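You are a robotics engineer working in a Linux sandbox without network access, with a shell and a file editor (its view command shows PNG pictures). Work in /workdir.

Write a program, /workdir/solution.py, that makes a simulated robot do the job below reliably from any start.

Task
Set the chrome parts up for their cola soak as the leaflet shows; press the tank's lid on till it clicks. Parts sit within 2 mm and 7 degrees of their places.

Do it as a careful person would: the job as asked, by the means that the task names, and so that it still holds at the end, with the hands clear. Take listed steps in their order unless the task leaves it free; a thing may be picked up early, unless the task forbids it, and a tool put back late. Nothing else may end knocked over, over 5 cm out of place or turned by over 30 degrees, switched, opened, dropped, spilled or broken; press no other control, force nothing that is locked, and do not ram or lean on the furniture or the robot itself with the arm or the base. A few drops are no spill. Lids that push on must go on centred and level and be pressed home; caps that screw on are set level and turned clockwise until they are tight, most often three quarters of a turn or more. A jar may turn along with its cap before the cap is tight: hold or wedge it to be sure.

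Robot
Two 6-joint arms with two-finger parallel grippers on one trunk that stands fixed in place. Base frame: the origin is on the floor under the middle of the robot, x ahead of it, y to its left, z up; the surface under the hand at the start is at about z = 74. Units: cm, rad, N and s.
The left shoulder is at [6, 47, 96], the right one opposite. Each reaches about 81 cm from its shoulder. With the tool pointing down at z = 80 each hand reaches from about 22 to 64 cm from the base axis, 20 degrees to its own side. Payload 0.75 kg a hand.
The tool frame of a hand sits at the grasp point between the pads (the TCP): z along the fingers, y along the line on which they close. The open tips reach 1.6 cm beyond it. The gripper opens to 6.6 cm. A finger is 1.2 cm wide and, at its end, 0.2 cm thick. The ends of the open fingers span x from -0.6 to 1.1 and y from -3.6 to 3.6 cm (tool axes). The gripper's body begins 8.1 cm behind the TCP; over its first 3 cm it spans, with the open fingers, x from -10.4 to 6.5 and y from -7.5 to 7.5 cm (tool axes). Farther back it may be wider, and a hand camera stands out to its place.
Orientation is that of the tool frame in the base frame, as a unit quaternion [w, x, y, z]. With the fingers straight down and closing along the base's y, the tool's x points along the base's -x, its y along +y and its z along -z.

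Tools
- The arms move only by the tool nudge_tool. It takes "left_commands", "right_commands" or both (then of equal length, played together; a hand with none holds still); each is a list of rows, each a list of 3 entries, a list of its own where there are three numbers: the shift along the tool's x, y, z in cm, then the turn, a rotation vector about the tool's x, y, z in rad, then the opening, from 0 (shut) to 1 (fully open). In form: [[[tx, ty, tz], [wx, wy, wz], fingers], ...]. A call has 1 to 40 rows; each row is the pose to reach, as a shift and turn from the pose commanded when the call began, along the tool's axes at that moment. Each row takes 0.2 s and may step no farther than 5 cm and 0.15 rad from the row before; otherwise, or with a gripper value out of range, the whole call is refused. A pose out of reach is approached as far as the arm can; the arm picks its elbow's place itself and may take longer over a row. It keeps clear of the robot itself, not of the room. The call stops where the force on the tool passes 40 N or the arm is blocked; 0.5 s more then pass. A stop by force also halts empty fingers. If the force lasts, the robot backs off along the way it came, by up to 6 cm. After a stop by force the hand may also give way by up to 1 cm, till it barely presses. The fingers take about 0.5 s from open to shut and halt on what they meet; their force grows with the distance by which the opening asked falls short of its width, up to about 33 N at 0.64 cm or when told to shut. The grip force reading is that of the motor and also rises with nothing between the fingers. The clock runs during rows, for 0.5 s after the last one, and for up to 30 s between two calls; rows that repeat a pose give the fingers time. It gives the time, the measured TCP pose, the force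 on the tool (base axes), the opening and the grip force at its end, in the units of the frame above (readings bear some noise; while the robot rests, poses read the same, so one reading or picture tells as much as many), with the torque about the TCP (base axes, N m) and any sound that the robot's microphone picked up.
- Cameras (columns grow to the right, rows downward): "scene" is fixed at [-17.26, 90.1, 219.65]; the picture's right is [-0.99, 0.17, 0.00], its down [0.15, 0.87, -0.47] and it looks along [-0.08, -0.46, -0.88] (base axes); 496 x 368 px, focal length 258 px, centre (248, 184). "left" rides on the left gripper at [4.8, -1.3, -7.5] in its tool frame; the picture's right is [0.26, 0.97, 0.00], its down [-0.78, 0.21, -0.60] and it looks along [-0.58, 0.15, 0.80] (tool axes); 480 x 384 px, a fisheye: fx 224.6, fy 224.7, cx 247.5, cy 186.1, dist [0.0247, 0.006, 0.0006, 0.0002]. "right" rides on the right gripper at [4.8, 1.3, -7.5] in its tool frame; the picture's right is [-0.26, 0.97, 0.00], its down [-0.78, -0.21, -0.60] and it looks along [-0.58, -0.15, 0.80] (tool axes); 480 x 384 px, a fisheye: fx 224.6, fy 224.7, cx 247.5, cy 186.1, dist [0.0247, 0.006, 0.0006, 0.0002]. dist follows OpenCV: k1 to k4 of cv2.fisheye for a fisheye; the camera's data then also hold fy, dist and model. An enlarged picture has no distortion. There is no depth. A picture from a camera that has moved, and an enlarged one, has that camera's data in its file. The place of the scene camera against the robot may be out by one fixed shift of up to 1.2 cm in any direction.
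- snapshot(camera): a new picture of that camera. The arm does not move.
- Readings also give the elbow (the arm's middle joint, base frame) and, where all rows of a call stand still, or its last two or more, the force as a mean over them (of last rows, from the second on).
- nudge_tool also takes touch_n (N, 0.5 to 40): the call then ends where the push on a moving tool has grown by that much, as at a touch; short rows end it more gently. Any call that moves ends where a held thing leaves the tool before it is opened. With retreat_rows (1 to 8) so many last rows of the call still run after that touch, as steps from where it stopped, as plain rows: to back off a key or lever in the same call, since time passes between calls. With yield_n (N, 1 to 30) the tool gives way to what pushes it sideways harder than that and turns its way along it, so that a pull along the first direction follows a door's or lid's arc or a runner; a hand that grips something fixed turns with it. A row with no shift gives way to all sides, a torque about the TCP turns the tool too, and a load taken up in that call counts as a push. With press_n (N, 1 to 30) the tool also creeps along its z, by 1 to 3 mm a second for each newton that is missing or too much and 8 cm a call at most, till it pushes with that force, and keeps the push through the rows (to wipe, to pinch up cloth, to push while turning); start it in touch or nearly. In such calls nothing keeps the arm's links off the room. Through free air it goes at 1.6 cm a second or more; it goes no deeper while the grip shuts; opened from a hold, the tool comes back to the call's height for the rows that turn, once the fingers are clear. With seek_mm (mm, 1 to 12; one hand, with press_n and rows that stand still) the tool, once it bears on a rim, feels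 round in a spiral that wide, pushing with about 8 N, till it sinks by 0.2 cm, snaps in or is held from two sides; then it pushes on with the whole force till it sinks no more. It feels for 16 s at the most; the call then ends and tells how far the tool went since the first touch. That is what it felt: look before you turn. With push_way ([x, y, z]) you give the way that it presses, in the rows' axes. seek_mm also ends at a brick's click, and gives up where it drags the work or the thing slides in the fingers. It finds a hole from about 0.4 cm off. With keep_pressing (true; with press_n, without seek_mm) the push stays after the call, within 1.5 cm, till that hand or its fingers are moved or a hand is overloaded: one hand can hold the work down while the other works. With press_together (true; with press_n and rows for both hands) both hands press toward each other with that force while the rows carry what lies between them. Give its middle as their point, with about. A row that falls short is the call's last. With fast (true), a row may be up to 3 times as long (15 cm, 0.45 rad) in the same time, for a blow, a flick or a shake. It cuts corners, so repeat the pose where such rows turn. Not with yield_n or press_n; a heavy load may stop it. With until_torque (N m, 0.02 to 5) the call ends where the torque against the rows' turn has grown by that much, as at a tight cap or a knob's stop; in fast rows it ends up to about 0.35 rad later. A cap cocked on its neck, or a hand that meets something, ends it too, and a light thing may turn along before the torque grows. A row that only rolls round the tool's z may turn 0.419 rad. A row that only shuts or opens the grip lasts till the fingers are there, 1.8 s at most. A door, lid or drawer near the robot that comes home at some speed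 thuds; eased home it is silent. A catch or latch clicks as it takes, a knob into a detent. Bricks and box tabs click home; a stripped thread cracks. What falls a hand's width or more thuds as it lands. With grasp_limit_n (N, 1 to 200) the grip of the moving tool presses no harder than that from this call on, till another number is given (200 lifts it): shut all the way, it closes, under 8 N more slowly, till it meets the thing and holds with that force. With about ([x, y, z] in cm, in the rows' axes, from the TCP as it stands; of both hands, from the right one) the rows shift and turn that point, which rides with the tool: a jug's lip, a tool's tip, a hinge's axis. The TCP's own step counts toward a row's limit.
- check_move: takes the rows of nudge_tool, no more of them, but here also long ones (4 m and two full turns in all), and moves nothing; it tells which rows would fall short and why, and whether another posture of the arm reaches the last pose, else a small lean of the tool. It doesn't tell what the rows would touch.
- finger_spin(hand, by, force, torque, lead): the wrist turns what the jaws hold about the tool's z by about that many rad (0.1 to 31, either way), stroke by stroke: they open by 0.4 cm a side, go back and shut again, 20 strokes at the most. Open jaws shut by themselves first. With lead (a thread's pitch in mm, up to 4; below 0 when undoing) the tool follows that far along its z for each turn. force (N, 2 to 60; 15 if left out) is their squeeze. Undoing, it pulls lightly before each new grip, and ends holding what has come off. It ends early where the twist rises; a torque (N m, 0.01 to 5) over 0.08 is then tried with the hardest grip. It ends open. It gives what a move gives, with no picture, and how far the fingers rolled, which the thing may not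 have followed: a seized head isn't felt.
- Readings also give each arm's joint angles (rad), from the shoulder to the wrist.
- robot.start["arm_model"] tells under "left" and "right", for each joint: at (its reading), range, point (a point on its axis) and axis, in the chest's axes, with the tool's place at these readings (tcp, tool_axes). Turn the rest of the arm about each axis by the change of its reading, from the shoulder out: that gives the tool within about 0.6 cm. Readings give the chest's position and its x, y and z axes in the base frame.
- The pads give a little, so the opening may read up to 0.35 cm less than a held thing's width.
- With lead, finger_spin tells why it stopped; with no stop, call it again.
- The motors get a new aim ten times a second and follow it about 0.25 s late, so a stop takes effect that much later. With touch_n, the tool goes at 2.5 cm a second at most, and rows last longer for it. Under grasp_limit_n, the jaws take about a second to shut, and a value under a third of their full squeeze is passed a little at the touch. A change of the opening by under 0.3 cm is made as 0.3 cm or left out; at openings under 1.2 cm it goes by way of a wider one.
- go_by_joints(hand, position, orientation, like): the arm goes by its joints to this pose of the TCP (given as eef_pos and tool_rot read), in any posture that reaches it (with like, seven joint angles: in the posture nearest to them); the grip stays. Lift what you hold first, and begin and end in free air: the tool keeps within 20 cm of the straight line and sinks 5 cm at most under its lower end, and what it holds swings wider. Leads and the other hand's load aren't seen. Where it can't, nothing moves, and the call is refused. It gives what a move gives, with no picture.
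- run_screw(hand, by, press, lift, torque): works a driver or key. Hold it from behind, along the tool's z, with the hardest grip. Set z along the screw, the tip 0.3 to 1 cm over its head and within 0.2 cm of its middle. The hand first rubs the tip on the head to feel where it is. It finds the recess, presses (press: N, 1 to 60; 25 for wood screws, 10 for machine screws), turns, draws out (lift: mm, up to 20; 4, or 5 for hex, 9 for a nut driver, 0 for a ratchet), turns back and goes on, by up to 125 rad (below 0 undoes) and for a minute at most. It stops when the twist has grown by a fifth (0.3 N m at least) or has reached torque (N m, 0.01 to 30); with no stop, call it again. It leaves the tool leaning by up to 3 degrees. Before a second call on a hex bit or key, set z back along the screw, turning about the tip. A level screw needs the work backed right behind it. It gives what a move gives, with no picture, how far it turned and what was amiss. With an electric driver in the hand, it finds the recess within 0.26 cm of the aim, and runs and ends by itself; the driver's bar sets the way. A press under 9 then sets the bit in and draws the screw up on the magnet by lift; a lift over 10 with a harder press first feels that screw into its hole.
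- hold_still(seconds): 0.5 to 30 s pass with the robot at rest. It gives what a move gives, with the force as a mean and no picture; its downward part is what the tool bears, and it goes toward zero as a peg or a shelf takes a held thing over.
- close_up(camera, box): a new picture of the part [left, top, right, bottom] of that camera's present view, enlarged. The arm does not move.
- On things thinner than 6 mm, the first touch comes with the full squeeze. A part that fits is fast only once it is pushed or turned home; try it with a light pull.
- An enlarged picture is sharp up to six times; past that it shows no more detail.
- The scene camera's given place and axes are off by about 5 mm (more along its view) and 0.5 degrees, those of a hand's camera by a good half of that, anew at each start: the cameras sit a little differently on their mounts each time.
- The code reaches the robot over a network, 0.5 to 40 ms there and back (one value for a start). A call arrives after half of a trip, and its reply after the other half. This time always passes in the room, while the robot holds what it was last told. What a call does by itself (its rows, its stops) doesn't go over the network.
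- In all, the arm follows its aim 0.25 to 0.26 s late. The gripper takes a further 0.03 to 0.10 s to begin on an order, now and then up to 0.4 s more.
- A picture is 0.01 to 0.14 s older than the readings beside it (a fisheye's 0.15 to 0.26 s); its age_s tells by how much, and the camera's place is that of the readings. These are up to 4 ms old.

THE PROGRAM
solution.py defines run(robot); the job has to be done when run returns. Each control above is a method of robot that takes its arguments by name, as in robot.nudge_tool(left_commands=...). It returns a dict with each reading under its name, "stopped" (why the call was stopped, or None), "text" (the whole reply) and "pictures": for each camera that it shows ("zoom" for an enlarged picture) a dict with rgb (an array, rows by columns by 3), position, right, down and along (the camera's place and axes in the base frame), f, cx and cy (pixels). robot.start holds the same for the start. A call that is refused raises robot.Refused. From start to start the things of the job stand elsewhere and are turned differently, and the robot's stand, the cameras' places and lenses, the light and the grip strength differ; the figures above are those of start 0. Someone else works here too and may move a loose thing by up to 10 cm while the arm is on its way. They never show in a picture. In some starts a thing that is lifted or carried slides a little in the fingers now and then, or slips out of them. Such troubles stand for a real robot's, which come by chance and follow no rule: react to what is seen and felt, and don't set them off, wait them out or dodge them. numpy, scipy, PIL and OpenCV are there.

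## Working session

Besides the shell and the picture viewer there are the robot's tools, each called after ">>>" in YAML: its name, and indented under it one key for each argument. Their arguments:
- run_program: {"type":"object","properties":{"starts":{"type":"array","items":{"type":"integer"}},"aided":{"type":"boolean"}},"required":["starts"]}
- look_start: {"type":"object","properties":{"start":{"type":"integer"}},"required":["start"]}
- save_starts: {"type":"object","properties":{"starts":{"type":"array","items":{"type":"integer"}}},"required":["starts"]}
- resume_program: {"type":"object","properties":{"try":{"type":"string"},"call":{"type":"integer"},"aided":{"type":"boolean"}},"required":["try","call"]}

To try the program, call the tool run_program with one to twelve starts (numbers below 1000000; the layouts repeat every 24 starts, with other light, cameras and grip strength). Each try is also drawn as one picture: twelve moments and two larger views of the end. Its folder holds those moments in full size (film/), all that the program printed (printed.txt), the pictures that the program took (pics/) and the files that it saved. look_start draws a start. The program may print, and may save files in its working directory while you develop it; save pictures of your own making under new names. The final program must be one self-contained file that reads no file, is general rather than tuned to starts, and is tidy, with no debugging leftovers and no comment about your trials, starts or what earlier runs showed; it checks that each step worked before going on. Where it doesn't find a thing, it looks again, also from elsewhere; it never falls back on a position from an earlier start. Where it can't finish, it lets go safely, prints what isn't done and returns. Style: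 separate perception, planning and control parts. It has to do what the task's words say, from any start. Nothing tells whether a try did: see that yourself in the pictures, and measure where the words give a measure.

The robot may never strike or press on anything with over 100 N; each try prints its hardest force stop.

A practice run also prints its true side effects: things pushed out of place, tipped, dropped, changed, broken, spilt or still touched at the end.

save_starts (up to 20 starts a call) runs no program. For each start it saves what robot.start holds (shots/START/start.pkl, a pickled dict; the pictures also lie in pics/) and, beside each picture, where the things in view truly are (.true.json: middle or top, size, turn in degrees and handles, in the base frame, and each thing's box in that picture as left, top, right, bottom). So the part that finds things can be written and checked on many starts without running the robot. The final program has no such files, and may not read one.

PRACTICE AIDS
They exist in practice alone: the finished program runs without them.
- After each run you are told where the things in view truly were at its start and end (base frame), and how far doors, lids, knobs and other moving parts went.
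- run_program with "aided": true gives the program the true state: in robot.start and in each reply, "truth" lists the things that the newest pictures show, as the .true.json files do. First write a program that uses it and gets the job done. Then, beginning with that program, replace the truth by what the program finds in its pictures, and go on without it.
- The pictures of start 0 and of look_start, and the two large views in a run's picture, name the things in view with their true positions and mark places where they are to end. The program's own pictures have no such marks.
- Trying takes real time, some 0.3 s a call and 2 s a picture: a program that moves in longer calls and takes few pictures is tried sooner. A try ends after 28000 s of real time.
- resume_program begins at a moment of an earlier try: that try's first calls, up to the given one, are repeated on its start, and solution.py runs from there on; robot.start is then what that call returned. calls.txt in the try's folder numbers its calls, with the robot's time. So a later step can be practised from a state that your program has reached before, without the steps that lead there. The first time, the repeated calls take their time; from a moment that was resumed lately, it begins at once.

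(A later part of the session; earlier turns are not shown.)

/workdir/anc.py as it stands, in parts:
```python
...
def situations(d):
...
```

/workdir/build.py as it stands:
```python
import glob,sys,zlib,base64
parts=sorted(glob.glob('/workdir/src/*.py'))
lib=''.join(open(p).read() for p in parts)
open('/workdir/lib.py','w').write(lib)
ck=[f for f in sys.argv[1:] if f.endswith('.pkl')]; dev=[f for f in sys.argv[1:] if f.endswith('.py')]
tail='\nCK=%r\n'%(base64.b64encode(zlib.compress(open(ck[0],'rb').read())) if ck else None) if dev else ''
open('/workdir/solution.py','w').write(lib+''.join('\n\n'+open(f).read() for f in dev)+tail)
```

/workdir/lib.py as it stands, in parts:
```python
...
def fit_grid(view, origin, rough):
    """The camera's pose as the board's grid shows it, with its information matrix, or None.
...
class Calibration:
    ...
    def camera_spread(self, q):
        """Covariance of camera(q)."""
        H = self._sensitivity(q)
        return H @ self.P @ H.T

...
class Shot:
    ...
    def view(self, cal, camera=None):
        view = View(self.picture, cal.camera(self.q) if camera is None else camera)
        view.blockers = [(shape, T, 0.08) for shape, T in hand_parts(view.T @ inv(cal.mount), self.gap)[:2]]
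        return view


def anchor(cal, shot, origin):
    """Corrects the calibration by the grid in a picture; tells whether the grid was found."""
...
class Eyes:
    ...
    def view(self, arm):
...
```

```bash
cd /workdir && cat src/90_job.py; cat anc.py
```

```text
# ======================================================================================
# The job
# ======================================================================================

KINDS = [rack_kind, lid_kind, funnel_kind, tank_kind, stand_kind, rim_kind, rim_kind, grille_kind, bumper_kind]


class Job:
    """Works through the leaflet's steps; after a trouble it takes stock anew and goes on from there."""

    def __init__(self, robot):
        self.arms = [Arm(robot, side) for side in ('left', 'right')]
        self.room = Room()
        self.eyes = Eyes(robot, self.arms, self.room)
        self.hands = Hands(self.arms, self.eyes, self.room)
        self.station = None
        self.stuck = []
        self.bias = np.zeros(3)
        self.sure = self.load_checked = False

    def open_seats(self):
        return [seat for seat in SEATS if all(thing.seat is not seat for thing in self.room.things)]

    def missing(self):
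        kinds = list(KINDS)
        for thing in self.room.things:
            kinds.remove(thing.kind)
        return kinds

    def confirmed(self, thing):
        """Whether a close look bears out a newly found thing."""
        try:
            view = self.hands.look_at(thing)
            self.eyes.standing(view, thing, 0.35)
            if thing.kind is rim_kind:
                self.eyes.face_of([self.eyes.enlarged(view, thing)], thing)
        except Trouble:
            self.room.forget(thing)
        return thing in self.room.things

    def seek_on_rack(self, seat):
        """Looks whether a part that has gone missing is in or over its place."""
        part = Thing(seat.kind, seat.local)
        part.carrier = self.room.one(rack_kind)
        self.room.things.append(part)
        try:
            self.check_load()
        except Trouble:
            self.room.forget(part)

    def take_stock(self):
        """Finds all things that are not known, and those that are not where they were."""
        room, views, refuted, seat = self.room, self.eyes.survey(), [], self.open_seats()[0]
        self.eyes.recheck(views)
        if seat.host_kind is rack_kind and seat.kind in self.missing():
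            self.seek_on_rack(seat)
        for attempt in range(5):
            if set(self.missing()) <= {stand_kind}:
                break
            if attempt in (2, 4):
                views += self.eyes.survey()
            found = detect(views, room.board, self.missing(), room.things, refuted)
            room.things += found
            refuted += [thing for thing in found if thing.kind.colour == 'grey' and not self.confirmed(thing)]
        tank, funnel = room.one(tank_kind), room.one(funnel_kind)
        if tank is None:
            raise Trouble('the tank is not to be seen')
        if tank.T[0, 1] < 0 and not room.load(tank):
            tank.T = tank.T @ pose(rotation=rot_z(np.pi))
        if not room.one(stand_kind) and funnel and funnel.loose and tilt_of(funnel.T) < 0.3:
            room.things.append(Thing(stand_kind, levelled(funnel.T, room.board.ground(*funnel.T[:2, 3]))))
            funnel.carrier, funnel.local, funnel.seat = room.things[-1], STAND_SEAT.local, STAND_SEAT
        self.sure, self.load_checked = True, False

    def aside(self, thing, station):
        """A plan that moves a thing out of the way: upright if that can be done, else as it lies."""
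        for rest in (np.eye(3), thing.kind.rest_at(thing.T)):
            if plan := direct_plan(self.room, self.arms, thing, *parking_places(self.room, self.arms, thing, station, rest)):
                return plan

    def bring_tank(self):
        """Moves one thing out of the tank's way, or, when the way is free, draws the tank to its station."""
        tank = self.room.one(tank_kind)
        station, blocking = plan_station(self.room, self.arms, self.stuck)
        if not np.allclose(station, tank.T):
            while blocking:
                plan = best_of(self.aside(thing, station) for thing in blocking)
                if plan is None:
                    self.stuck += blocking
                    return
                self.hands.move(plan)
                blocking.remove(plan.thing)
            self.hands.drag(tank, station)
        self.station, self.stuck = tank.T, []

    def make_room(self, things):
        """Moves whatever stands next to things that no hand can get at."""
        room, tank = self.room, self.room.one(tank_kind)
        for thing in things:
            thing.detours = 0
        near = [(gap_between(thing.kind.body, thing.T, other.kind.body, other.T), other) for thing in things
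                for other in room.things if other is not thing and other.loose and other.kind.grips]
        for gap, other in sorted(near, key=lambda pair: pair[0]):
            if gap > 4:
                break
            if other is not tank and (plan := self.aside(other, tank.T)):
                return self.hands.move(plan)
            if other is tank and not np.allclose(plan_station(room, self.arms, things)[0], tank.T):
                self.stuck = list(things)
                return self.bring_tank()
        raise Trouble(f'no hand can bring the {things[0].kind.name} to its place')

    def advance(self, seat):
        """Seats a part, or first moves it or its neighbours so that this can be done."""
        things = [thing for thing in self.room.things if thing.kind is seat.kind and thing.loose]
        if not things:
            raise Trouble(f'the {seat.kind.name} is not to be seen')
        plan, arrives = seating_plan(self.room, self.arms, things, seat)
        if plan is None:
            self.make_room(things)
        elif arrives:
            self.hands.pick(plan)
            self.seat_held(plan.arm, plan.thing, seat)
        else:
            plan.thing.detours += 1
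            self.hands.move(plan)

    def seat_held(self, arm, thing, seat, offset=(0, 0, 0)):
        host = self.room.one(seat.host_kind)
        if thing.kind is lid_kind:
            self.hands.close_lid(arm, thing, seat)
        else:
            self.hands.insert(arm, thing, seat, offset)
        self.hands.release(arm, thing, host)
        thing.seat, thing.local = thing.nearest_seat()
        thing.seatings += 1
        if thing.rides(self.room.one(rack_kind)) or thing.kind is rack_kind:
            self.load_checked = False
            return
        view = self.eyes.view(arm)
        for seen in [thing] if thing.kind is lid_kind else [host, thing]:
            self.eyes.standing(view, seen, 0.15)

    def check_load(self):
        """Looks into the tank from two sides, in doubt from four. A part that is not down in its place is loose."""
        tank, rack = self.room.one(tank_kind), self.room.one(rack_kind)
        parts, views, closer = self.room.load(rack), [], []
        while not views or (len(views) < 4 and any(part.loose for part in parts)):
            for _ in range(2):
                views.append(self.hands.look_at(tank, views))
                closer.append(self.eyes.enlarged(views[-1], rack))
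            self.eyes.contents(views, closer)
            for part in parts:
                seat, home = part.nearest_seat()
                part.seat = seat if part.height_over(rack.T @ home) < 0.22 + 0.08 * part.seatings else None
        self.load_checked = True

    def rack_centred(self):
        rack = self.room.one(rack_kind)
        return np.linalg.norm(rack.local[:2, 3]) < 0.1 + 0.008 * rack.seatings and abs(yaw_of(rack.local)) < 2.5 * DEG

    def centre_rack(self):
        """The rack has play in the tank, and may have shifted while it was loaded."""
        tank, rack = self.room.one(tank_kind), self.room.one(rack_kind)
        plan = direct_plan(self.room, self.arms, rack, SEATS[0].poses(tank.T))
        if plan is None or rack.seatings > 9:
            raise Trouble('the rack does not sit in the middle of the tank')
        self.bias = (self.bias - 0.6 * rack.local[:3, 3] * [1, 1, 0] * (rack.seatings > 1)).clip(-0.15, 0.15)
        self.hands.pick(plan)
        self.seat_held(plan.arm, rack, SEATS[0], self.bias)

    def next_step(self):
        seat, tank = self.open_seats()[0], self.room.one(tank_kind)
        if not self.sure:
            self.take_stock()
        elif self.station is None or np.linalg.norm(difference(tank.T, self.station)) > 2.5:
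            self.bring_tank()
        elif seat in SEATS[1:6] and not self.load_checked:
            self.check_load()
        elif seat.kind is lid_kind and not self.rack_centred():
            self.centre_rack()
        else:
            self.advance(seat)

    def let_go(self, lost):
        """Frees the hands after a trouble and forgets what is not where it was."""
        for arm in self.arms:
            for thing in [thing for thing in self.room.things if thing.carrier is arm]:
                try:
                    if thing.kind is tank_kind:
                        self.hands.release(arm, thing)
                    elif thing.kind is rack_kind and self.room.load(thing):
                        self.hands.release(arm, thing, self.room.one(tank_kind))
                        thing.seat = SEATS[0]
                    else:
                        self.hands.put_away(arm, thing)
                except Exception:
                    self.room.forget(thing)
            if arm.gap < FULL_OPENING:
                self.hands.withdraw(arm, arm.opening + RELEASE)
        if lost and not self.room.load(lost):
            self.room.forget(lost)

    def run(self):
        troubles = 0
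        for _ in range(100):
            if not self.open_seats() or troubles == 12:
                break
            try:
                self.next_step()
            except Exception as trouble:
                print('Trouble:', trouble)
                troubles, self.sure = troubles + 1, False
                self.let_go(getattr(trouble, 'lost', None))
        for arm in self.arms:
            arm.park()
        for seat in self.open_seats():
            print('Not done:', seat.name)


def run(robot):
    Job(robot).run()
# collects all anchor situations of a run: picture, predicted camera, spread
from replay import *
import sys,os
def situations(d):
    ns=sorted(int(f.split('ck')[-1][:-4]) for f in glob.glob(d+'/ck*.pkl')); ns=[n for n in ns if n>0]
    for a,b in zip(ns,ns[1:]):
        job,R=load_ck(d,a)
        if job.room.board is None: continue
        for i in range(a,b):
            n,k,r=R.rec[i]
            if r and 'left_joint angles' in r and n not in('snapshot','close_up'):
                side=k.get('hand') or ('left' if 'left_commands' in k else 'right' if 'right_commands' in k else R.rec[i+1][1].get('camera'))
                job.arms[side=='right'].read(r)
            if n=='snapshot':
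                arm=job.arms[k['camera']=='right']; shot=Shot(R.reply(i)['pictures'][arm.side],arm.q,arm.opening); arm.cal.advance(shot.q)
                yield i+1,arm,shot,job.room.board.origin
if __name__=='__main__':
  for d in sys.argv[1:]:
    for i,arm,shot,origin in situations(d):
        v=shot.view(arm.cal); S=arm.cal.camera_spread(shot.q); T0=v.T
        if anchor(arm.cal,shot,origin): continue
        out=[]
        for rough in (False,True):
            f=fit_grid(v,origin,rough)
            if f: m=difference(f[0],T0); out.append(fmt(m)+' m%.0f'%(m@np.linalg.solve(S+np.linalg.inv(4*f[1])+17*GRID_NOISE,m)))
            else: out.append('-')
        print(d[5:],i,arm.side[0],'n',len(grid_strokes(v)[0]),'z%.0f'%T0[2,3],'sd %.1f'%(10*np.trace(S[:3,:3])**.5),*out,flush=True)
```

```bash
cd /workdir && cat src/30_view.py && cat src/45_detect.py
```

```text
# ======================================================================================
# Perception: pictures and the board's grid
# ======================================================================================

class View:
    """One picture with its camera model. T is the camera's pose (x right, y down, z ahead)."""

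    def __init__(self, picture, T):
        self.rgb = picture['rgb']
        self.T = T
        self.f = np.array([picture['f'], picture.get('fy', picture['f'])], float)
        self.centre = np.array([picture['cx'], picture['cy']], float) - 0.5
        self.dist = np.array(picture['dist']) if picture.get('model') == 'fisheye' else None
        self.camera, self.blockers = None, []
        self.heed = np.ones(self.rgb.shape[:2], np.float32)
        self.features = None

    def _stretch(self, angle):
        k, a = self.dist, angle * angle
        return 1 + a * (k[0] + a * (k[1] + a * (k[2] + a * k[3])))

    def pixels(self, d):
        """Pixels of points given in the camera's frame."""
        if self.dist is None:
            return self.centre + self.f * d[..., :2] / np.maximum(d[..., 2:], 1e-3)
        radius = np.hypot(d[..., 0], d[..., 1]) + 1e-12
        angle = np.arctan2(radius, d[..., 2])
        return self.centre + self.f * d[..., :2] * (angle * self._stretch(angle) / radius)[..., None]

    def project(self, points):
        return self.pixels(apply(inv(self.T), points))

    def rays(self, uv):
        """Unit rays through pixels, in the camera's frame."""
        m = (np.asarray(uv, float) - self.centre) / self.f
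        if self.dist is None:
            return unit(np.concatenate([m, np.ones_like(m[..., :1])], -1))
        radius = np.linalg.norm(m, axis=-1) + 1e-12
        angle = radius
        for _ in range(6):
            angle = radius / self._stretch(angle)
        return np.concatenate([m * (np.sin(angle) / radius)[..., None], np.cos(angle)[..., None]], -1)

    def on_plane(self, uv, z):
        d = self.rays(uv) @ self.T[:3, :3].T
        return self.T[:3, 3] + d * ((z - self.T[2, 3]) / np.minimum(d[..., 2], -1e-3))[..., None]


def grid_strokes(view):
    """Points on thin bright lines over green: their rays, the planes through the lines, their strength."""
    image = view.rgb.astype(np.float32)
    soft = cv2.GaussianBlur(image, (0, 0), 2)
    green = (soft[..., 1] > 1.25 * soft[..., 0] + 3) & (soft[..., 1] > 1.05 * soft[..., 2]) & (soft[..., 1] > 18)
    green = cv2.erode(green.astype(np.uint8), np.ones((7, 7), np.uint8)) > 0
    light = cv2.GaussianBlur(np.log(image.sum(2) + 20), (0, 0), 1)
    green &= light - cv2.erode(light, np.ones((11, 11), np.uint8)) < 0.5  # sharp edges have a halo like a line
    gy, gx = np.gradient(light)
    (gxy, gxx), gyy = np.gradient(gx), np.gradient(gy, axis=0)
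    a, b = (cv2.GaussianBlur(g, (0, 0), 1.3) for g in ((gxx - gyy) / 2, gxy))
    angle = 0.5 * np.arctan2(-b, -a)
    nx, ny = np.cos(angle), np.sin(angle)
    bend = gxx * nx * nx + 2 * gxy * nx * ny + gyy * ny * ny
    t = -(gx * nx + gy * ny) / np.minimum(bend, -1e-6)
    keep = green & (bend < -0.006) & (np.hypot(a, b) > 0.0025) & (abs(t * nx) < 0.55) & (abs(t * ny) < 0.55)
    row, col = np.nonzero(keep)
    uv = np.stack([col + (t * nx)[keep], row + (t * ny)[keep]], 1)
    rays = view.rays(uv)
    planes = unit(np.cross(rays, view.rays(uv + np.stack([-ny[keep], nx[keep]], 1))))
    steep = rays @ view.T[2, :3] < -0.4
    return rays[steep], planes[steep], -bend[keep][steep]


def fit_grid(view, origin, rough):
    """The camera's pose as the board's grid shows it, with its information matrix, or None.

    origin is a crossing of two heavy lines. With rough, view.T may be several degrees and cm out."""
    rays, planes, strength = grid_strokes(view)
    if len(rays) < 150:
        return None
    R, p = view.T[:3, :3], view.T[:3, 3] - [origin[0], origin[1], BOARD_Z]
    for scale in (0.15, 0.1, 0.08, 0.06, 0.05, 0.05) if rough else (0.05,):
        normals = planes @ R.T
        along = (abs(normals[:, 1]) < abs(normals[:, 0])).astype(int)
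        error = normals[np.arange(len(along)), along]
        if rough:
            J, w = np.cross(normals, np.eye(3)[along]), 1 / (1 + (error / scale) ** 2) ** 2
            R = rot_exp(-np.linalg.solve(J.T @ (J * w[:, None]) + 0.5 * np.eye(3), J.T @ (w * error))) @ R
    keep = abs(error) < 0.15
    if keep.sum() < 100:
        return None
    rays, axis, strength = rays[keep], 1 - along[keep], strength[keep]
    index = np.arange(len(rays))

    d = rays @ R.T
    slope, w = -d[index, axis] / d[:, 2], d[:, 2] ** 4
    heights = p[2] + np.arange(-1, 1.01, 0.025) * (2.5 if rough else 0.7)
    waves = np.stack([np.exp(2j * np.pi * (np.outer(heights, slope[axis == k]) + p[k]) / GRID_PITCH) @ w[axis == k]
                      for k in (0, 1)], 1)
    best = abs(waves).sum(1).argmax()
    p = np.r_[p[:2] - np.angle(waves[best]) * GRID_PITCH / (2 * np.pi), heights[best]]

    for scale in (4, 3, 2, 1.5, 1, 0.7, 0.5, 0.5):
        d = rays @ R.T
        reach = -p[2] / np.minimum(d[:, 2], -0.1)
        spot = (p + d * reach[:, None])[index, axis]
        G = np.eye(3)[axis]
        G[:, 2] = d[index, axis] * reach / p[2]
        per_cm = view.f[0] / reach / np.linalg.norm(G, axis=1)
        J = np.hstack([G, np.cross(d * reach[:, None], G)]) * per_cm[:, None]
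        error = wrap(spot, GRID_PITCH) * per_cm
        w = np.minimum(1, per_cm / 8) ** 2 / (1 + (error / scale) ** 2) ** 2
        info = J.T @ (J * w[:, None])
        step = -np.linalg.solve(info + np.diag([10, 10, 10, 2e4, 2e4, 2e4]), J.T @ (w * error))
        p, R = p + step[:3], rot_exp(step[3:]) @ R
    good = abs(error) < 1
    if good.mean() < 0.62 or min((good & (axis == k)).sum() for k in (0, 1)) < 50:
        return None

    for k in (0, 1) if rough else ():
        clear = good & (axis == k) & (per_cm > 5)
        line = np.round(spot[clear] / GRID_PITCH).astype(int) % 5
        weight = (strength / np.minimum(per_cm, 12))[clear]
        heavy = np.array([np.median(weight[line == n]) if (line == n).sum() > 10 else 0 for n in range(5)])
        if heavy.min() == 0 or heavy.max() < 1.2 * np.sort(heavy)[-2]:
            return None
        p[k] -= GRID_PITCH * ((heavy.argmax() + 2) % 5 - 2)
    return pose(p + [origin[0], origin[1], BOARD_Z], R), info


def ground_spread(board, kind, T, shift, turn):
    """How far a thing on the ground may be from T; across the board's edge its tilt is unsure as well."""
    rise, tilt = (0.15, min(6, 15 / kind.body.radius)) if board.astride(kind.body, T) else (0.03, 0.4)
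    tilt = tilt if T[2, 2] > 0.9 else max(tilt, 4)
    return spread_of(np.eye(3), (shift, shift, rise), (tilt, tilt, turn), T[:3, :3] @ kind.body.middle)


def clearest_views(views, shape, T, count):
    """The views that show most of a shape at a pose."""
    points = apply(T, shape.points[::4])
    return sorted(views, key=lambda view: -in_sight(view, points).mean()
                  / np.linalg.norm(view.T[:3, 3] - points.mean(0)))[:count]


def chrome_share(views, shape, T):
    """How much of a shape's top is without colour in the views, as chrome is that mirrors the ceiling."""
    facing = shape.face_normals @ T[2, :3]
    points = apply(T, shape.face_points[facing > facing.max() - 0.15])
    colours = np.vstack([sample(view.rgb, view.project(points)[:, None])[in_sight(view, points), 0] for view in views])
    return colour_masks(colours)['grey'].sum() / max(len(colours), 1)


def shows_spokes(view, T):
    """Whether the upper face of the rim at T shows five spokes."""
    angles = np.arange(80) * 2 * np.pi / 80
    rings = np.array([np.c_[r * np.cos(angles), r * np.sin(angles), np.full(80, 0.85)] for r in (0.75, 0.95, 1.15, 1.35)])
    points = apply(T, RIM.middle) + np.sign(T[2, 2]) * rings @ T[:3, :3].T
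    power = abs(np.fft.rfft(sample(edge_features(view), view.project(points))[..., 0].mean(0)) / 80) ** 2
    return power[[5, 10, 15]].sum() > 0.45 * (power[3:20].sum() + 1e-4)


def free_spots(overhead, board, things):
    """Which spots of the work area are not covered by the things."""
    free = ((overhead.spots[..., 0] < board.near + 30) & (overhead.spots[..., 1] > board.right)).astype(np.uint8)
    for thing in things:
        cells = (apply(thing.T, thing.kind.body.corners)[:, 1::-1] - overhead.spots[0, 0, 1::-1]) / Overhead.CELL
        cv2.fillConvexPoly(free, cv2.convexHull(np.round(cells).astype(np.int32)), 0)
    return free > 0


def fit_in_survey(views, board, kind, T):
    """Fits a thing that rests near T in the views that show it best."""
    views = clearest_views(views, kind.coarse, T, 4)
    fit = fit_shape(kind.coarse, T, views, ground_spread(board, kind, T, 0.2, 15 / kind.body.radius), starts=2)
    if kind.colour == 'grey':
        fit.quality *= min(1, chrome_share(views, kind.coarse, fit.T) / 0.7)
    return fit


def relocated(views, board, thing):
    """The best fit of a thing that is as high as it was, but may stand anywhere."""
    overhead = Overhead(views, board)
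    guesses = overhead.matches(thing.kind, np.eye(3), free_spots(overhead, board, []), 4, thing.T[2, 3] - BOARD_Z)
    return max((fit_in_survey(views, board, thing.kind, T) for T in guesses + [thing.T]), key=lambda fit: fit.quality)


def candidates(overhead, board, kind, known, refuted):
    """Fitted poses at which a thing of a kind may lie clear of the known things, the best first."""
    free, fits = free_spots(overhead, board, known), []
    refuted = [thing for thing in refuted if thing.kind is kind]
    for rest in kind.rests:
        for T in overhead.matches(kind, rest, free, len(refuted) + (5 if kind.colour == 'grey' else 2)):
            guesses = [board.rested(kind.body, T)]
            if board.astride(kind.body, T):
                guesses.append(raised(T, BOARD_Z - apply(T, kind.body.corners)[:, 2].min()))
            fit = max((fit_in_survey(overhead.views, board, kind, guess) for guess in guesses), key=lambda fit: fit.quality)
            fit.quality *= 1 if rest[2, 2] > 0.1 else 0.6 if kind is rim_kind else 0.85
            tried = any(np.linalg.norm(apply(fit.T, kind.body.middle) - thing.middle) < 0.6
                        and abs(fit.T[2, 2] - thing.T[2, 2]) < 0.5 for thing in refuted)
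            clear = all(gap_between(kind.body, fit.T, thing.kind.body, thing.T) > -0.2 for thing in known)
            if fit.quality > 0.15 and clear and not tried:
                fits.append(fit)
    return sorted(fits, key=lambda fit: -fit.quality)[:6]


def detect(views, board, kinds, known, refuted=()):
    """The things of these kinds that the views show. Chrome parts look alike, so they are shared out together."""
    overhead, things = Overhead(views, board), []
    chrome = [kind for kind in kinds if kind.colour == 'grey']
    for kind in kinds:
        for fit in candidates(overhead, board, kind, known + things, refuted)[:1] if kind not in chrome else ():
            things.append(Thing(kind, fit.T))
    found = {kind: candidates(overhead, board, kind, known + things, refuted) for kind in set(chrome)}
    clash = {(a, b) for (first, a), (second, b)
             in itertools.product([(kind, fit) for kind in found for fit in found[kind]], repeat=2)
             if a is b or gap_between(first.body, a.T, second.body, b.T) < -0.2}
    choices = itertools.product(*(found[kind] + [None] for kind in chrome))
    best = max((fits for fits in choices if clash.isdisjoint(itertools.combinations(fits, 2))),
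               key=lambda fits: sum(fit.quality for fit in fits if fit))
    return things + [Thing(kind, fit.T) for kind, fit in zip(chrome, best) if fit]
```

```bash
cd /workdir && cat src/80_hands.py
```

```text
# ======================================================================================
# Control: picking, carrying and fitting
# ======================================================================================

HOOK = 0.7  # how far the leaning lid's low corner is under its middle


def tool_for(thing, T, height=0.0):
    """The tool's pose that puts the held thing so high over T."""
    return raised(T, height) @ inv(thing.local)


def weights_for(thing):
    """How much each error of a held thing's pose counts: three shifts and three turns."""
    radius = thing.kind.body.radius
    return np.array([1, 1, 0.4, 4, 4, 0.8 * radius * bool(thing.kind.period) + 0.5])


class Hands:
    """The skills of the two arms, each checked by the cameras and the readings."""

    def __init__(self, arms, eyes, room):
        self.arms, self.eyes, self.room = arms, eyes, room

    def travel(self, arm, goal):
        for other in self.arms:
            if other is not arm:
                other.park()
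        vias = self.room.route(arm, goal)
        stopped = arm.line(vias[0]) if vias[0][2, 3] > arm.T[2, 3] + 0.5 else None
        stopped = stopped or arm.follow([arm.cal.joints(via) for via in vias[1:]])
        if stopped:
            raise Trouble(f'the {arm.side} arm was stopped on its way: {stopped}')
        arm.line(goal)

    def look_at(self, thing, earlier=()):
        """A view of a thing from above, by the arm that has the better one."""
        _, arm, tool = viewpoint(self.arms, thing, earlier)
        self.travel(arm, tool)
        return self.eyes.view(arm)

    def check_grip(self, arm, thing):
        if not max(0.4 * thing.width, thing.width - 0.65) < arm.opening < thing.width + 0.45:
            raise Trouble(f'the fingers stand at {arm.opening:.1f} cm and do not hold the {thing.kind.name}', thing)

    def close_on(self, arm, thing, grip, way):
        """Brings the fingers round a thing from the given side and shuts them."""
        tool = thing.T @ grip.T
        arm.grip(grip.gap)
        arm.line(shifted(tool, 2.8 * way))
        arm.settle(shifted(tool, 2.8 * way), 0.25, 2)
        for _ in range(4):
            arm.settle(shifted(tool, 1.2 * way), 0.1 if grip.gap < grip.width + 1 else 0.2, 4)
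            arm.settle(tool, 0.14, 4, np.array([1, 1, 0.8, 2, 2, 3]))
            if np.linalg.norm(arm.T[:3, 3] - tool[:3, 3]) < 0.35:
                break
        else:
            raise Trouble(f'the fingers did not get round the {thing.kind.name}')
        arm.relax()
        arm.grip(0)
        thing.width = grip.width
        self.check_grip(arm, thing)
        thing.ride(arm)
        thing.gripped = shifted(thing.local @ grip.tipping, -Y * apply(thing.local @ grip.T, PINCH)[1])
        thing.seat, thing.local = None, thing.gripped

    def withdraw(self, arm, gap, way=UP):
        """Opens the fingers that far and draws the hand away."""
        arm.relax()
        arm.grip(np.clip(gap, 1.3, FULL_OPENING))
        tool = arm.T
        arm.close_in(shifted(tool, 2.0 * way), np.array([1, 1, 0.4, 2, 2, 3]))
        arm.line(shifted(tool, (HOVER + 1.5) * way))
        arm.grip(FULL_OPENING)

    def release(self, arm, thing, host=None):
        """Lets a thing go, with the fingers as wide as there is room for."""
        thing.ride(host)
        gaps = [gap for gap in thing.width + np.array([0.8, 1.2, 1.6])
                if self.room.gaps(hand_parts(arm.T, gap)[:2], [thing]).min() > 0.25]
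        self.withdraw(arm, max(gaps, default=thing.width + RELEASE))

    def pick(self, plan):
        arm, thing = plan.arm, plan.thing
        if plan.offer:
            return self.hand_over(plan)
        thing.T = plan.poses[0]
        self.travel(arm, raised(thing.T @ plan.grip.T, HOVER))
        expected = thing.middle
        self.eyes.standing(self.eyes.view(arm), thing, 0.25, 0.8)
        if np.linalg.norm(thing.middle - expected) > 1:
            raise Trouble(f'the {thing.kind.name} is not quite where it was')
        self.close_on(arm, thing, plan.grip, UP)

    def hand_over(self, plan):
        giver, taker, thing = plan.offer.arm, plan.arm, plan.thing
        self.pick(plan.offer)
        self.travel(giver, tool_for(thing, plan.poses[0]))
        self.regard(giver, thing)
        tool = thing.T @ plan.grip.T
        taker.swing(tool @ pose(-13 * UP))
        taker.line(tool @ pose(-HOVER * UP))
        self.eyes.offered(self.eyes.view(taker), thing)
        self.close_on(taker, thing, plan.grip, -tool[:3, 2])
        self.withdraw(giver, plan.offer.grip.width + 2 * RELEASE, -giver.T[:3, 2])
        giver.park()
        self.regard(taker, thing)

    def regard(self, arm, thing, host=None):
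        """Looks how a thing sits in the fingers, and where its host is."""
        self.check_grip(arm, thing)
        view = self.eyes.view(arm)
        self.eyes.held(view, thing)
        if thing.kind is lid_kind and host:
            self.eyes.through_lid(view)
        elif host:
            self.eyes.standing(view, host, 0.15)

    def best_goal(self, arm, thing, goals, extra=0.0):
        """Of some poses for the held thing, the one that suits its present grip best."""
        plan = cheapest(Access(self.room, arm, thing, goals, False, [Grip(inv(thing.local), thing.width)], extra))
        if plan is None:
            raise Trouble(f'the {thing.kind.name} cannot be set down as it is held')
        return plan.poses[0]

    def let_down(self, arm, thing, goal):
        """Lowers the held thing till the ground bears it, and lets it go."""
        weights = weights_for(thing) * [0.5, 0.5, 1, 1, 1, 0.3]
        arm.settle(tool_for(thing, goal, 0.5), 0.1, 3, weights)
        arm.sink(tool_for(thing, goal), weights, force=3)
        self.release(arm, thing)
        thing.T = pose(np.r_[thing.T[:2, 3], goal[2, 3]], goal[:3, :3])

    def move(self, plan):
        """Takes a thing to another place on the ground."""
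        arm, thing, goal = plan.arm, plan.thing, plan.poses[1]
        self.pick(plan)
        self.travel(arm, tool_for(thing, goal, 1.5))
        self.regard(arm, thing)
        self.let_down(arm, thing, goal)
        self.eyes.standing(self.eyes.view(arm), thing, 0.25)

    def put_away(self, arm, thing):
        """Sets what a hand still holds down at the nearest free place that its grip allows."""
        self.check_grip(arm, thing)
        places, costs = free_places(self.room, thing, thing.kind.rest_at(thing.T))
        goal = self.best_goal(arm, thing, (places[:, None] @ thing.kind.turns).reshape(-1, 4, 4),
                              np.repeat(costs, len(thing.kind.turns)))
        self.travel(arm, tool_for(thing, goal, 1.5))
        self.let_down(arm, thing, goal)

    def drag(self, tank, station):
        plan = best_of(cheapest(Access(self.room, arm, tank, [tank.T], True),
                                Access(self.room, arm, tank, [station], False)) for arm in self.arms)
        if plan is None:
            raise Trouble('the tank is out of reach')
        arm = plan.arm
        self.pick(plan)
        arm.line(raised(arm.T, 0.4))
        arm.line(tool_for(tank, station, 0.4), 0.8)
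        arm.line(tool_for(tank, station))
        self.release(arm, tank)
        tank.T = levelled(tank.T, BOARD_Z)
        self.eyes.standing(self.look_at(tank), tank, 0.5)

    def lower(self, arm, tool, weights):
        """Goes straight down through free air in exact steps."""
        drop = arm.T[2, 3] - tool[2, 3]
        for height in np.linspace(drop, 0, int(abs(drop) / 2.2) + 2)[1:]:
            arm.close_in(raised(tool, height), weights)

    def bring_over(self, arm, thing, seat):
        """Brings the held thing to just over its seat; returns its goal in the host's frame."""
        host = self.room.one(seat.host_kind)
        for goal in seat.poses(np.eye(4)):
            step = difference(host.T @ goal, thing.T)
            if np.linalg.norm(step[:3]) < 1.2 and np.linalg.norm(step[3:]) < 0.2:
                return goal
        goal = inv(host.T) @ self.best_goal(arm, thing, seat.poses(host.T))
        hover = max(seat.depth + 2.5, BOARD_Z + TANK_TOP + 1.3 - (host.T @ goal)[2, 3])
        self.travel(arm, tool_for(thing, host.T @ goal, hover))
        self.regard(arm, thing, None if thing.kind is rack_kind else host)
        arm.settle(tool_for(thing, host.T @ goal, hover), 0.2, 2, weights_for(thing))
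        self.lower(arm, tool_for(thing, host.T @ goal, seat.depth + 1), weights_for(thing))
        return goal

    def line_up(self, arm, thing, host, goal, depth):
        """Brings the held thing exactly over a goal on its host, just clear of it."""
        weights = weights_for(thing)
        arm.settle(tool_for(thing, host.T @ goal, depth + 0.45), 0.1, 4, weights)
        self.regard(arm, thing, host)
        arm.settle(tool_for(thing, host.T @ goal, depth + 0.35), 0.06, 4, weights)

    def insert(self, arm, thing, seat, offset=(0, 0, 0)):
        """Lets the held thing into its seat; where it lands on an edge, it is tried a little to each side."""
        host, goal = self.room.one(seat.host_kind), shifted(self.bring_over(arm, thing, seat), offset)
        for x, y in 0.07 * np.array([(0, 0), (0, 0), (0, 1), (0, -1), (1, 0), (-1, 0), (0, 0)]):
            self.line_up(arm, thing, host, shifted(goal, (x, y, 0)), seat.depth)
            arm.sink(tool_for(thing, host.T @ shifted(goal, (x, y, 0))), weights_for(thing))
            self.regard(arm, thing, host)
            if thing.height_over(host.T @ goal) < max(0.4, 0.3 * seat.depth):
                return
        raise Trouble(f'the {thing.kind.name} does not go into its place')

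    def hang_on(self, arm, lid, tank, goal, corner, depth):
        """Hangs one corner of the leaning lid over the tank, and keeps it drawn home while the lid is levelled."""
        lean, weights = np.cross(UP, corner * HOOK / [16.4, 12.4, 1]), weights_for(lid)
        self.line_up(arm, lid, tank, moved(goal, np.r_[0.25 * corner, lean]), depth + HOOK)
        for share, pull in ((1, 0), (1, 2.5), (1, 4), (1, 5), (0.75, 5), (0.5, 5), (0.25, 5), (0, 4)):
            aim = tank.T @ moved(goal, np.r_[(depth - 0.45 + share * HOOK) * UP, share * lean])
            aim[:2, 3] = lid.T[:2, 3]
            arm.close_in(tool_for(lid, aim), weights * [1, 1, 2, 1, 1, 1], 0, -pull * tank.T[:3, :3] @ corner)
        level = tank.T @ goal
        level[:2, 3] = lid.T[:2, 3]
        arm.sink(tool_for(lid, level), weights)

    def close_lid(self, arm, lid, seat):
        """The lid fits closely, so it is guided on by a corner: the far one first, then the near one by turns."""
        tank, goal = self.room.one(tank_kind), self.bring_over(arm, lid, seat)
        far = -np.sign(apply(inv(tank.T), arm.kin.shoulder)) * [1, 1, 0]
        arm.heard = ''
        for corner in (far, -far) * 3:
            self.hang_on(arm, lid, tank, goal, corner, seat.depth)
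            self.regard(arm, lid)
            if arm.heard_click() or lid.height_over(tank.T @ goal) < 0.55:
                self.press_home(arm, lid)
                tank.T = levelled(lid.T @ inv(goal), BOARD_Z)
                return
            arm.settle(raised(arm.T, 1), 0.2, 2)
            self.regard(arm, lid, tank)
        raise Trouble('the lid does not go over the tank')

    def press_home(self, arm, lid):
        """Presses the held lid down, harder and harder, till it clicks."""
        tool, push = arm.T, 6
        while not arm.heard_click():
            if push > 40:
                raise Trouble('the lid did not click')
            arm.close_in(raised(tool, arm.T[2, 3] - tool[2, 3]), weights_for(lid), push)
            push += 4
```

```bash
cd /workdir && cat src/70_arm.py src/60_room.py; cat replay.py ed.py; ls runs | tail -30
```

```text
# ======================================================================================
# Control: one arm
# ======================================================================================

class Friction:
    """Learns how far each joint rests from its command: a sag, and a play to either side of it."""

    SCATTER = np.array([1.5, 1.3, 1.8, 2.2, 2.4, 2.5]) * 1e-3
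    USUAL = np.array([[0, -23, -8, 1, -1, 0], [2.2, 16.5, 4.5, 2.5, 3, 3]]).T * 1e-3
    SPREAD = np.array([[1, 5, 4, 2, 2.5, 1.2], [0.8, 2.5, 2, 1, 1.3, 1.2]]).T * 1e-3

    def __init__(self):
        self.x = self.USUAL.copy()
        self.P = np.array([np.diag(spread ** 2) for spread in self.SPREAD])

    def lead(self, way):
        return self.x[:, 0] + way * self.x[:, 1]

    def forget(self, travel):
        self.P[:, [0, 1], [0, 1]] += self.SPREAD ** 2 * (0.5 * min(travel, 1) + 0.005)

    def learn(self, way, lead, change):
        """A joint that has stayed where it was needs more lead than it had."""
        for j in np.nonzero(way)[0]:
            h, stuck = np.array([1, way[j]]), change[j] * way[j] < 6e-4
            variance = h @ self.P[j] @ h + self.SCATTER[j] ** 2
            gain = self.P[j] @ h / variance
            self.x[j] += gain * np.clip(lead[j] - h @ self.x[j] + stuck * way[j] * variance ** 0.5, -0.015, 0.015)
            self.P[j] -= np.outer(gain, h @ self.P[j]) * (not stuck)
        self.x = np.clip(self.x, self.USUAL - 2.5 * self.SPREAD, self.USUAL + 2.5 * self.SPREAD)


class Arm:
    """Moves one arm. The joints stick, so each is led past its goal."""

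    STIFFNESS = np.array([35000, 35000, 35000, 12000, 12000, 12000])  # N cm per rad

    def __init__(self, robot, side):
        self.robot, self.side, self.sign = robot, side, 1 if side == 'left' else -1
        self.kin = Kinematics(robot.start['arm_model'][side], np.round(robot.start['chest position'], 1))
        self.cal = Calibration(self.kin, side)
        self.friction = Friction()
        self.lens = robot.start['pictures'][side]
        self.gap = FULL_OPENING
        self.q, self.heard = None, ''
        self.read(robot.start)
        self.aim = self.kin.forward(self.q + self.friction.lead(0))

    def read(self, reply):
        """Takes the readings from a reply; the finer reading of the position sharpens the joint angles."""
        q = np.array(reply[self.side + '_joint angles'], float)[JOINTS]
        J = self.kin.jacobian(q)[:3]
        miss = reply[self.side + '_eef_pos'] - self.kin.forward(q)[:3, 3]
        if self.q is not None:
            self.friction.forget(np.linalg.norm((q - self.q)[1:5]))
        self.q = q + J.T @ np.linalg.solve(J @ J.T + 300 * np.eye(3), miss)
        self.opening = reply[self.side + '_opening']
        self.force = np.array(reply[self.side + '_force'], float)
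        self.heard += str(reply.get('heard') or '')
        self.cal.advance(self.q)

    @property
    def T(self):
        return self.cal.tool(self.q)

    @property
    def borne(self):
        """Whether something pushes the tool up harder than the joints' friction can make it seem."""
        return self.force[2] > 6

    def heard_click(self):
        return 'click' in self.heard or 'snap' in self.heard

    def send(self, aims, gaps=None, **options):
        """Plays commanded poses (base frame) as rows, filling in rows where a step is too long."""
        gaps = [self.gap] * len(aims) if gaps is None else gaps
        rows, last = [], self.aim
        for aim, gap in zip(aims, gaps):
            step = difference(aim, last)
            count = int(max(np.linalg.norm(step[:3]) / 4.8, np.linalg.norm(step[3:]) / 0.145)) + 1
            rows += [(moved(last, step * k / count), gap) for k in range(1, count + 1)]
            last = aim
        for first in range(0, len(rows), 40):
            part = rows[first:first + 40]
            local = [(inv(self.aim) @ aim, gap) for aim, gap in part]
            commands = [[T[:3, 3].tolist(), rot_log(T[:3, :3]).tolist(), float(np.clip(gap / FULL_OPENING, 0, 1))]
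                        for T, gap in local]
            reply = self.robot.nudge_tool(**{self.side + '_commands': commands}, **options)
            self.read(reply)
            self.aim, self.gap = part[-1]
            if reply['stopped'] or 'out of reach' in reply['text']:
                self.aim = self.kin.forward(self.q + self.friction.lead(0))
                return reply['stopped'] or 'out of reach'
        return None

    def step(self, goal, way, push=None):
        """A short, exact move to joint readings; way tells for each joint the direction in which it goes.

        push is the downward force (N) with which the tool is to bear on what it may touch; None in free air."""
        start = self.q
        command = goal + self.friction.lead(way) - (push or 0) * self.kin.jacobian(goal)[2] / self.STIFFNESS
        aim = self.kin.forward(command)
        try:
            reply = self.robot.go_by_joints(
                hand=self.side, position=aim[:3, 3].tolist(), like=np.insert(command, 2, 0).tolist(),
                orientation=np.roll(Rotation.from_matrix(aim[:3, :3]).as_quat(), 1).tolist())
        except self.robot.Refused:
            return self.send([aim] * 2)
        self.read(reply)
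        self.aim = aim
        if push is None and not reply['stopped'] and not self.borne:
            self.friction.learn(way, command - self.q, self.q - start)
        return reply['stopped']

    def follow(self, path, rest=1):
        """Follows joint readings row by row; returns why the arm stopped short, or None."""
        aims, last, way = [], self.q, np.zeros(6)
        for q in path:
            moving = abs(q - last) > 4e-4
            way = np.where(moving, np.sign(q - last), way)
            last = np.where(moving, q, last)
            aims.append(self.kin.forward(q + self.friction.lead(way)))
        return self.send(aims + aims[-1:] * rest)

    def close_in(self, T, weights, push=None, pull=(0, 0, 0)):
        """One exact step toward T by those joints whose move gains more than it scatters; pull is a force to exert."""
        J = weights[:, None] * self.kin.jacobian(self.q)
        miss = difference(T, self.T)
        if np.linalg.norm(miss[:3]) > 6 or np.linalg.norm(miss[3:]) > 0.6:
            raise Trouble(f'the {self.side} hand is far from where it should be')
        miss *= weights
        scatter = ((J * Friction.SCATTER) ** 2).sum(0)
        options = []
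        for used in list(itertools.product((0, 1), repeat=6))[1:]:
            if push is not None and not used[1]:
                continue
            change = np.linalg.solve((J * used).T @ (J * used) + 0.3 * np.eye(6), (J * used).T @ miss)
            options.append((((miss - J @ change) ** 2).sum() + scatter @ used, change))
        change = min(options, key=lambda option: option[0])[1] + pull @ self.kin.jacobian(self.q)[:3] / self.STIFFNESS
        way = np.sign(np.round(change, 6))
        way[1] = 1 if push else way[1]
        return self.step(self.q + change, way, push)

    def sink(self, T, weights, pace=0.2, force=4.5):
        """Goes straight down toward T in short steps, till something bears the tool or it is well under T."""
        push, stalled, height = 0.0, False, self.T[2, 3] - T[2, 3]
        while height > -0.35 and push <= 11:
            ahead = 0 if stalled else np.clip(height, 0.05, pace)
            self.close_in(raised(T, height - ahead), np.r_[weights[:2], 1, weights[3:]], push)
            way, height = height - self.T[2, 3] + T[2, 3], self.T[2, 3] - T[2, 3]
            stalled = way < 0.3 * pace
            if stalled and push and self.force[2] > force:
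                break
            push = push + 2.6 if stalled else max(0.0, push - 2)

    def settle(self, T, tolerance, tries=6, weights=np.array([1, 1, 0.4, 2, 2, 3])):
        """Creeps up on a pose in free air; returns the weighted distance that is left."""
        for attempt in range(tries + 1):
            left = np.linalg.norm(weights * difference(T, self.T))
            if left < tolerance or attempt == tries or (attempt and self.borne):
                return left
            self.close_in(T, weights)

    def line(self, T, pace=2.0):
        """Moves the tool straight to T, by about pace cm a row."""
        start = self.T
        step = difference(T, start)
        count = int(max(np.linalg.norm(step[:3]), 30 * np.linalg.norm(step[3:])) / pace) + 1
        return self.follow([self.cal.joints(moved(start, step * k / count)) for k in range(1, count + 1)])

    def swing(self, T, pace=4.0):
        """Goes to T by the joints, keeping the tool's height even."""
        start, goal = self.q, self.cal.joints(T)
        z0 = self.T[2, 3]
        count = int(max(np.linalg.norm(T[:3, 3] - self.T[:3, 3]), 30 * abs(goal - start).max()) / pace * 1.3) + 2
        path = []
        for s in (1 - np.cos(np.pi * np.arange(1, count + 1) / count)) / 2:
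            via = self.cal.tool(start + (goal - start) * s)
            via[2, 3] = max(via[2, 3], z0 + (T[2, 3] - z0) * s)
            path.append(self.cal.joints(via))
        return self.follow(path)

    def relax(self):
        """Takes the lead off all joints, so that the tool stays where it is when the fingers move."""
        self.step(self.q, np.zeros(6), 0)

    def grip(self, gap, **options):
        return self.send([self.aim] * 3, [gap] * 3, **options)

    def park(self):
        """Takes the hand up and back to its own side."""
        home = pose((27, 36 * self.sign, 102), rot_z(-0.5 * self.sign) @ rot_y(np.pi))
        if np.linalg.norm(home[:3, 3] - self.T[:3, 3]) > 6:
            if self.T[2, 3] < CLUTTER_TOP + 3:
                self.line(raised(self.T, CLUTTER_TOP + 4 - self.T[2, 3]))
            self.swing(home)


# ======================================================================================
# Planning: room to move
# ======================================================================================

CLUTTER_TOP = 83.0  # nothing on or beside the board is higher, save for the leaflet and the can behind it


class Room:
    """The board and the things on and about it."""

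    def __init__(self):
        self.board = None
        self.things = []

    def one(self, kind):
        return next((thing for thing in self.things if thing.kind is kind), None)

    def load(self, carrier):
        return [thing for thing in self.things if thing.rides(carrier)]

    def forget(self, thing):
        self.things = [other for other in self.things if other is not thing and not other.rides(thing)]

    def outside(self, points):
        """How far points keep from the leaflet, the robot's stand and what stands beside the board."""
        x, y, z = points.T
        beside = np.minimum(x - 20, np.minimum(self.board.left + 9 - y, y - self.board.right + 1))
        return np.minimum(self.board.near + 32.5 - x, np.maximum(beside, z - CLUTTER_TOP)).min()

    def above_ground(self, points):
        return (points[:, 2] - self.board.ground(points[:, 0], points[:, 1])).min()

    def gaps(self, parts, ignore=()):
        """The gap between some shapes and each of the things."""
        return np.array([min(gap_between(shape, T, thing.kind.body, thing.T) for shape, T in parts)
                         for thing in self.things if thing not in ignore] + [9.0])

    def crowding(self, tool, gap, ignore=(), least=0.03):
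        """What it costs to have a hand at a pose: 0 with room to spare, inf where it touches something."""
        parts = hand_parts(tool, gap)
        fingers, wrist = (np.vstack([apply(T, shape.corners) for shape, T in some]) for some in (parts[:2], parts[2:]))
        if self.above_ground(fingers) < 0.08 or self.above_ground(wrist) < 0.8 or self.outside(np.r_[fingers, wrist]) < 0:
            return np.inf
        gaps = np.minimum(self.gaps(parts[:2], ignore), self.gaps(parts[2:], ignore) - 0.4)
        return np.inf if gaps.min() < least else 3 * (np.maximum(0.5 - gaps, 0) ** 2 / 0.25).sum()

    def route(self, arm, goal):
        """Tool poses from over the arm's present pose to over the goal, only as high as the way calls for."""
        start, end = arm.q, arm.cal.joints(goal)
        count = int(max(np.linalg.norm(goal[:3, 3] - arm.T[:3, 3]), 20 * abs(end - start).max()) / 2.2) + 2
        load = self.load(arm)
        vias, heights = [], []
        for s in (1 - np.cos(np.linspace(0, np.pi, count + 1))) / 2:
            via = arm.cal.tool(start + (end - start) * s)
            via[2, 3] = arm.T[2, 3] + (goal[2, 3] - arm.T[2, 3]) * s
            for _ in range(40):
                parts = hand_parts(via, arm.gap) + [(thing.kind.body, via @ inv(arm.T) @ thing.T) for thing in load]
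                points = np.vstack([apply(T, shape.corners) for shape, T in parts])
                lack = 1.5 - min(self.above_ground(points), self.gaps(parts, load).min())
                lack = lack if load else max(lack, CLUTTER_TOP - points[:, 2].min())
                if lack < 0.01:
                    break
                via = raised(via, max(lack, 0.4))
            vias.append(via)
            heights.append(via[2, 3])
        heights = ndimage.maximum_filter1d(heights, 5)
        heights = np.minimum(np.maximum.accumulate(heights), np.maximum.accumulate(heights[::-1])[::-1])
        return [raised(via, height - via[2, 3]) for via, height in zip(vias, heights)]
from draw import *
import pickle,glob,re,time,lib
from layouts import things
class End(Exception): pass
Arm.heard=""
class Replay:
    class Refused(Exception): pass
    def __init__(s,d):
        s.d=d; D=pickle.load(open(d+'/rec.pkl','rb')); s.rec=D['rec']; s.start=D['start']; s.i=0
        s.files=sorted(glob.glob(d+'/pics/*.png')); s.files=[f for f in s.files if not f.split('/')[-1].startswith('000')]
        s.off=0; s.files.sort(key=lambda f:int(f.split('/')[-1].split('_')[0])); s.pic={}; k=0
        for i,(n,_,r) in enumerate(s.rec):
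            if r and r.get('pictures'): s.pic[i]=s.files[k] if k<len(s.files) else None; k+=1
    def reply(s,i):
        r=dict(s.rec[i][2])
        if i in s.pic: r['pictures']={c:dict(p,rgb=np.ascontiguousarray(cv2.imread(s.pic[i])[...,::-1])) for c,p in r['pictures'].items()}
        return r
    def __getattr__(s,n):
        def f(**k):
            while s.i<len(s.rec) and s.rec[s.i][0]!=n: s.i+=1
            if s.i>=len(s.rec): raise End
            s.i+=1
            if s.rec[s.i-1][2] is None: raise s.Refused()
            return s.reply(s.i-1)
        return f
def first_survey(d):
    R=Replay(d); arms=[Arm(R,x) for x in('left','right')]; shots={a:[] for a in arms}; seen=[]
    for i,(n,k,r) in enumerate(R.rec):
        if n=='snapshot':
            a=arms[k['camera']=='right']
            if len(seen)==14 or (seen and seen[-1]=='right' and a.side=='left'): break
            a.read(R.rec[i-1][2]); shots[a].append(Shot(R.reply(i)['pictures'][a.side],a.q,a.opening)); seen.append(a.side)
    origin,views=calibrate(arms,shots); B=Board(views,origin); [B.mute(v) for v in views]
    tr=[t for t in things(int(re.search(r'start(\d+)',d)[1])%24) if 'size' in t]; yc=[t for t in tr if t['name'].endswith('tank')][0]['centre'][1]
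    return arms,B,views,tr,wrap(origin-[39.8,yc],10)
def load_ck(d,n):
    "the job at a checkpoint, with a Replay as its robot"
    R=Replay(d); names=dict(vars(lib),robot=R)
    class U(pickle.Unpickler):
        def persistent_load(s,k): return names[k] if isinstance(k,str) else names[k[0]][k[1]]
    _,_,job=U(open(f'{d}/ck{n}.pkl','rb')).load(); R.i=n; return job,R
def fmt(d): return '(%.1f %.1f %.1f mm; %.1f %.1f %.1f deg)'%tuple(np.asarray(d)*np.r_[10,10,10,57.3,57.3,57.3])
def views_of(job,R,a,b):
    "yields (call,arm,view) for each snapshot"
    for i in range(a,b):
        n,k,r=R.rec[i]
        if r and 'left_joint angles' in r and n not in('snapshot','close_up'):
            for x in job.arms: x.read(r)
        if n=='snapshot':
            arm=job.arms[k['camera']=='right']; shot=Shot(R.reply(i)['pictures'][arm.side],arm.q,arm.opening); c=arm.cal.camera(arm.q); ok=anchor(arm.cal,shot,job.room.board.origin); v=shot.view(arm.cal); job.room.board.mute(v); v.ok=ok; v.fix=difference(v.T,c); yield i+1,arm,v
def sub(f,a,b):
    f='/workdir/src/'+[x for x in __import__('os').listdir('/workdir/src') if x.startswith(f)][0] if f[:2].isdigit() else f
    s=open(f).read(); assert s.count(a)==1,(f,a,s.count(a)); open(f,'w').write(s.replace(a,b))
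def between(f,a,b,new):
    f='/workdir/src/'+[x for x in __import__('os').listdir('/workdir/src') if x.startswith(f)][0] if f[:2].isdigit() else f
    s=open(f).read(); assert s.count(a)==1,(f,a,s.count(a)); i=s.index(a); j=s.index(b,i+1) if b else len(s); open(f,'w').write(s[:i]+new+s[j:])
026_start7
026_start8
027_start2
027_start6
028_start2
029_start4
030_start10
030_start11
030_start13
030_start14
030_start15
030_start16
031_start14
032_start17
032_start18
032_start19
032_start20
032_start21
032_start23
033_start23
034_start24
034_start25
034_start26
034_start27
034_start28
034_start29
034_start30
034_start31
034_start32
034_start33
```

```bash
cd /workdir && cat > q30.py <<'E'
from anc import *
rows=[]
for d in sys.argv[1:]:
    for i,arm,shot,origin in situations(d):
        v=shot.view(arm.cal); S=arm.cal.camera_spread(shot.q); T0=v.T
        r=dict(d=d,i=i,side=arm.side,S=S,T0=T0,fits=[fit_grid(v,origin,rough) for rough in (False,True)])
        r['ok']=anchor(arm.cal,shot,origin); rows.append(r)
pickle.dump(rows,open('anchors.pkl','wb')); print(len(rows))
E
python3 build.py >/dev/null; time python3 q30.py runs/034_start* runs/032_start*
```

```text
1526
real	2m29.179s
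user	4m34.903s
sys	0m17.073s
```

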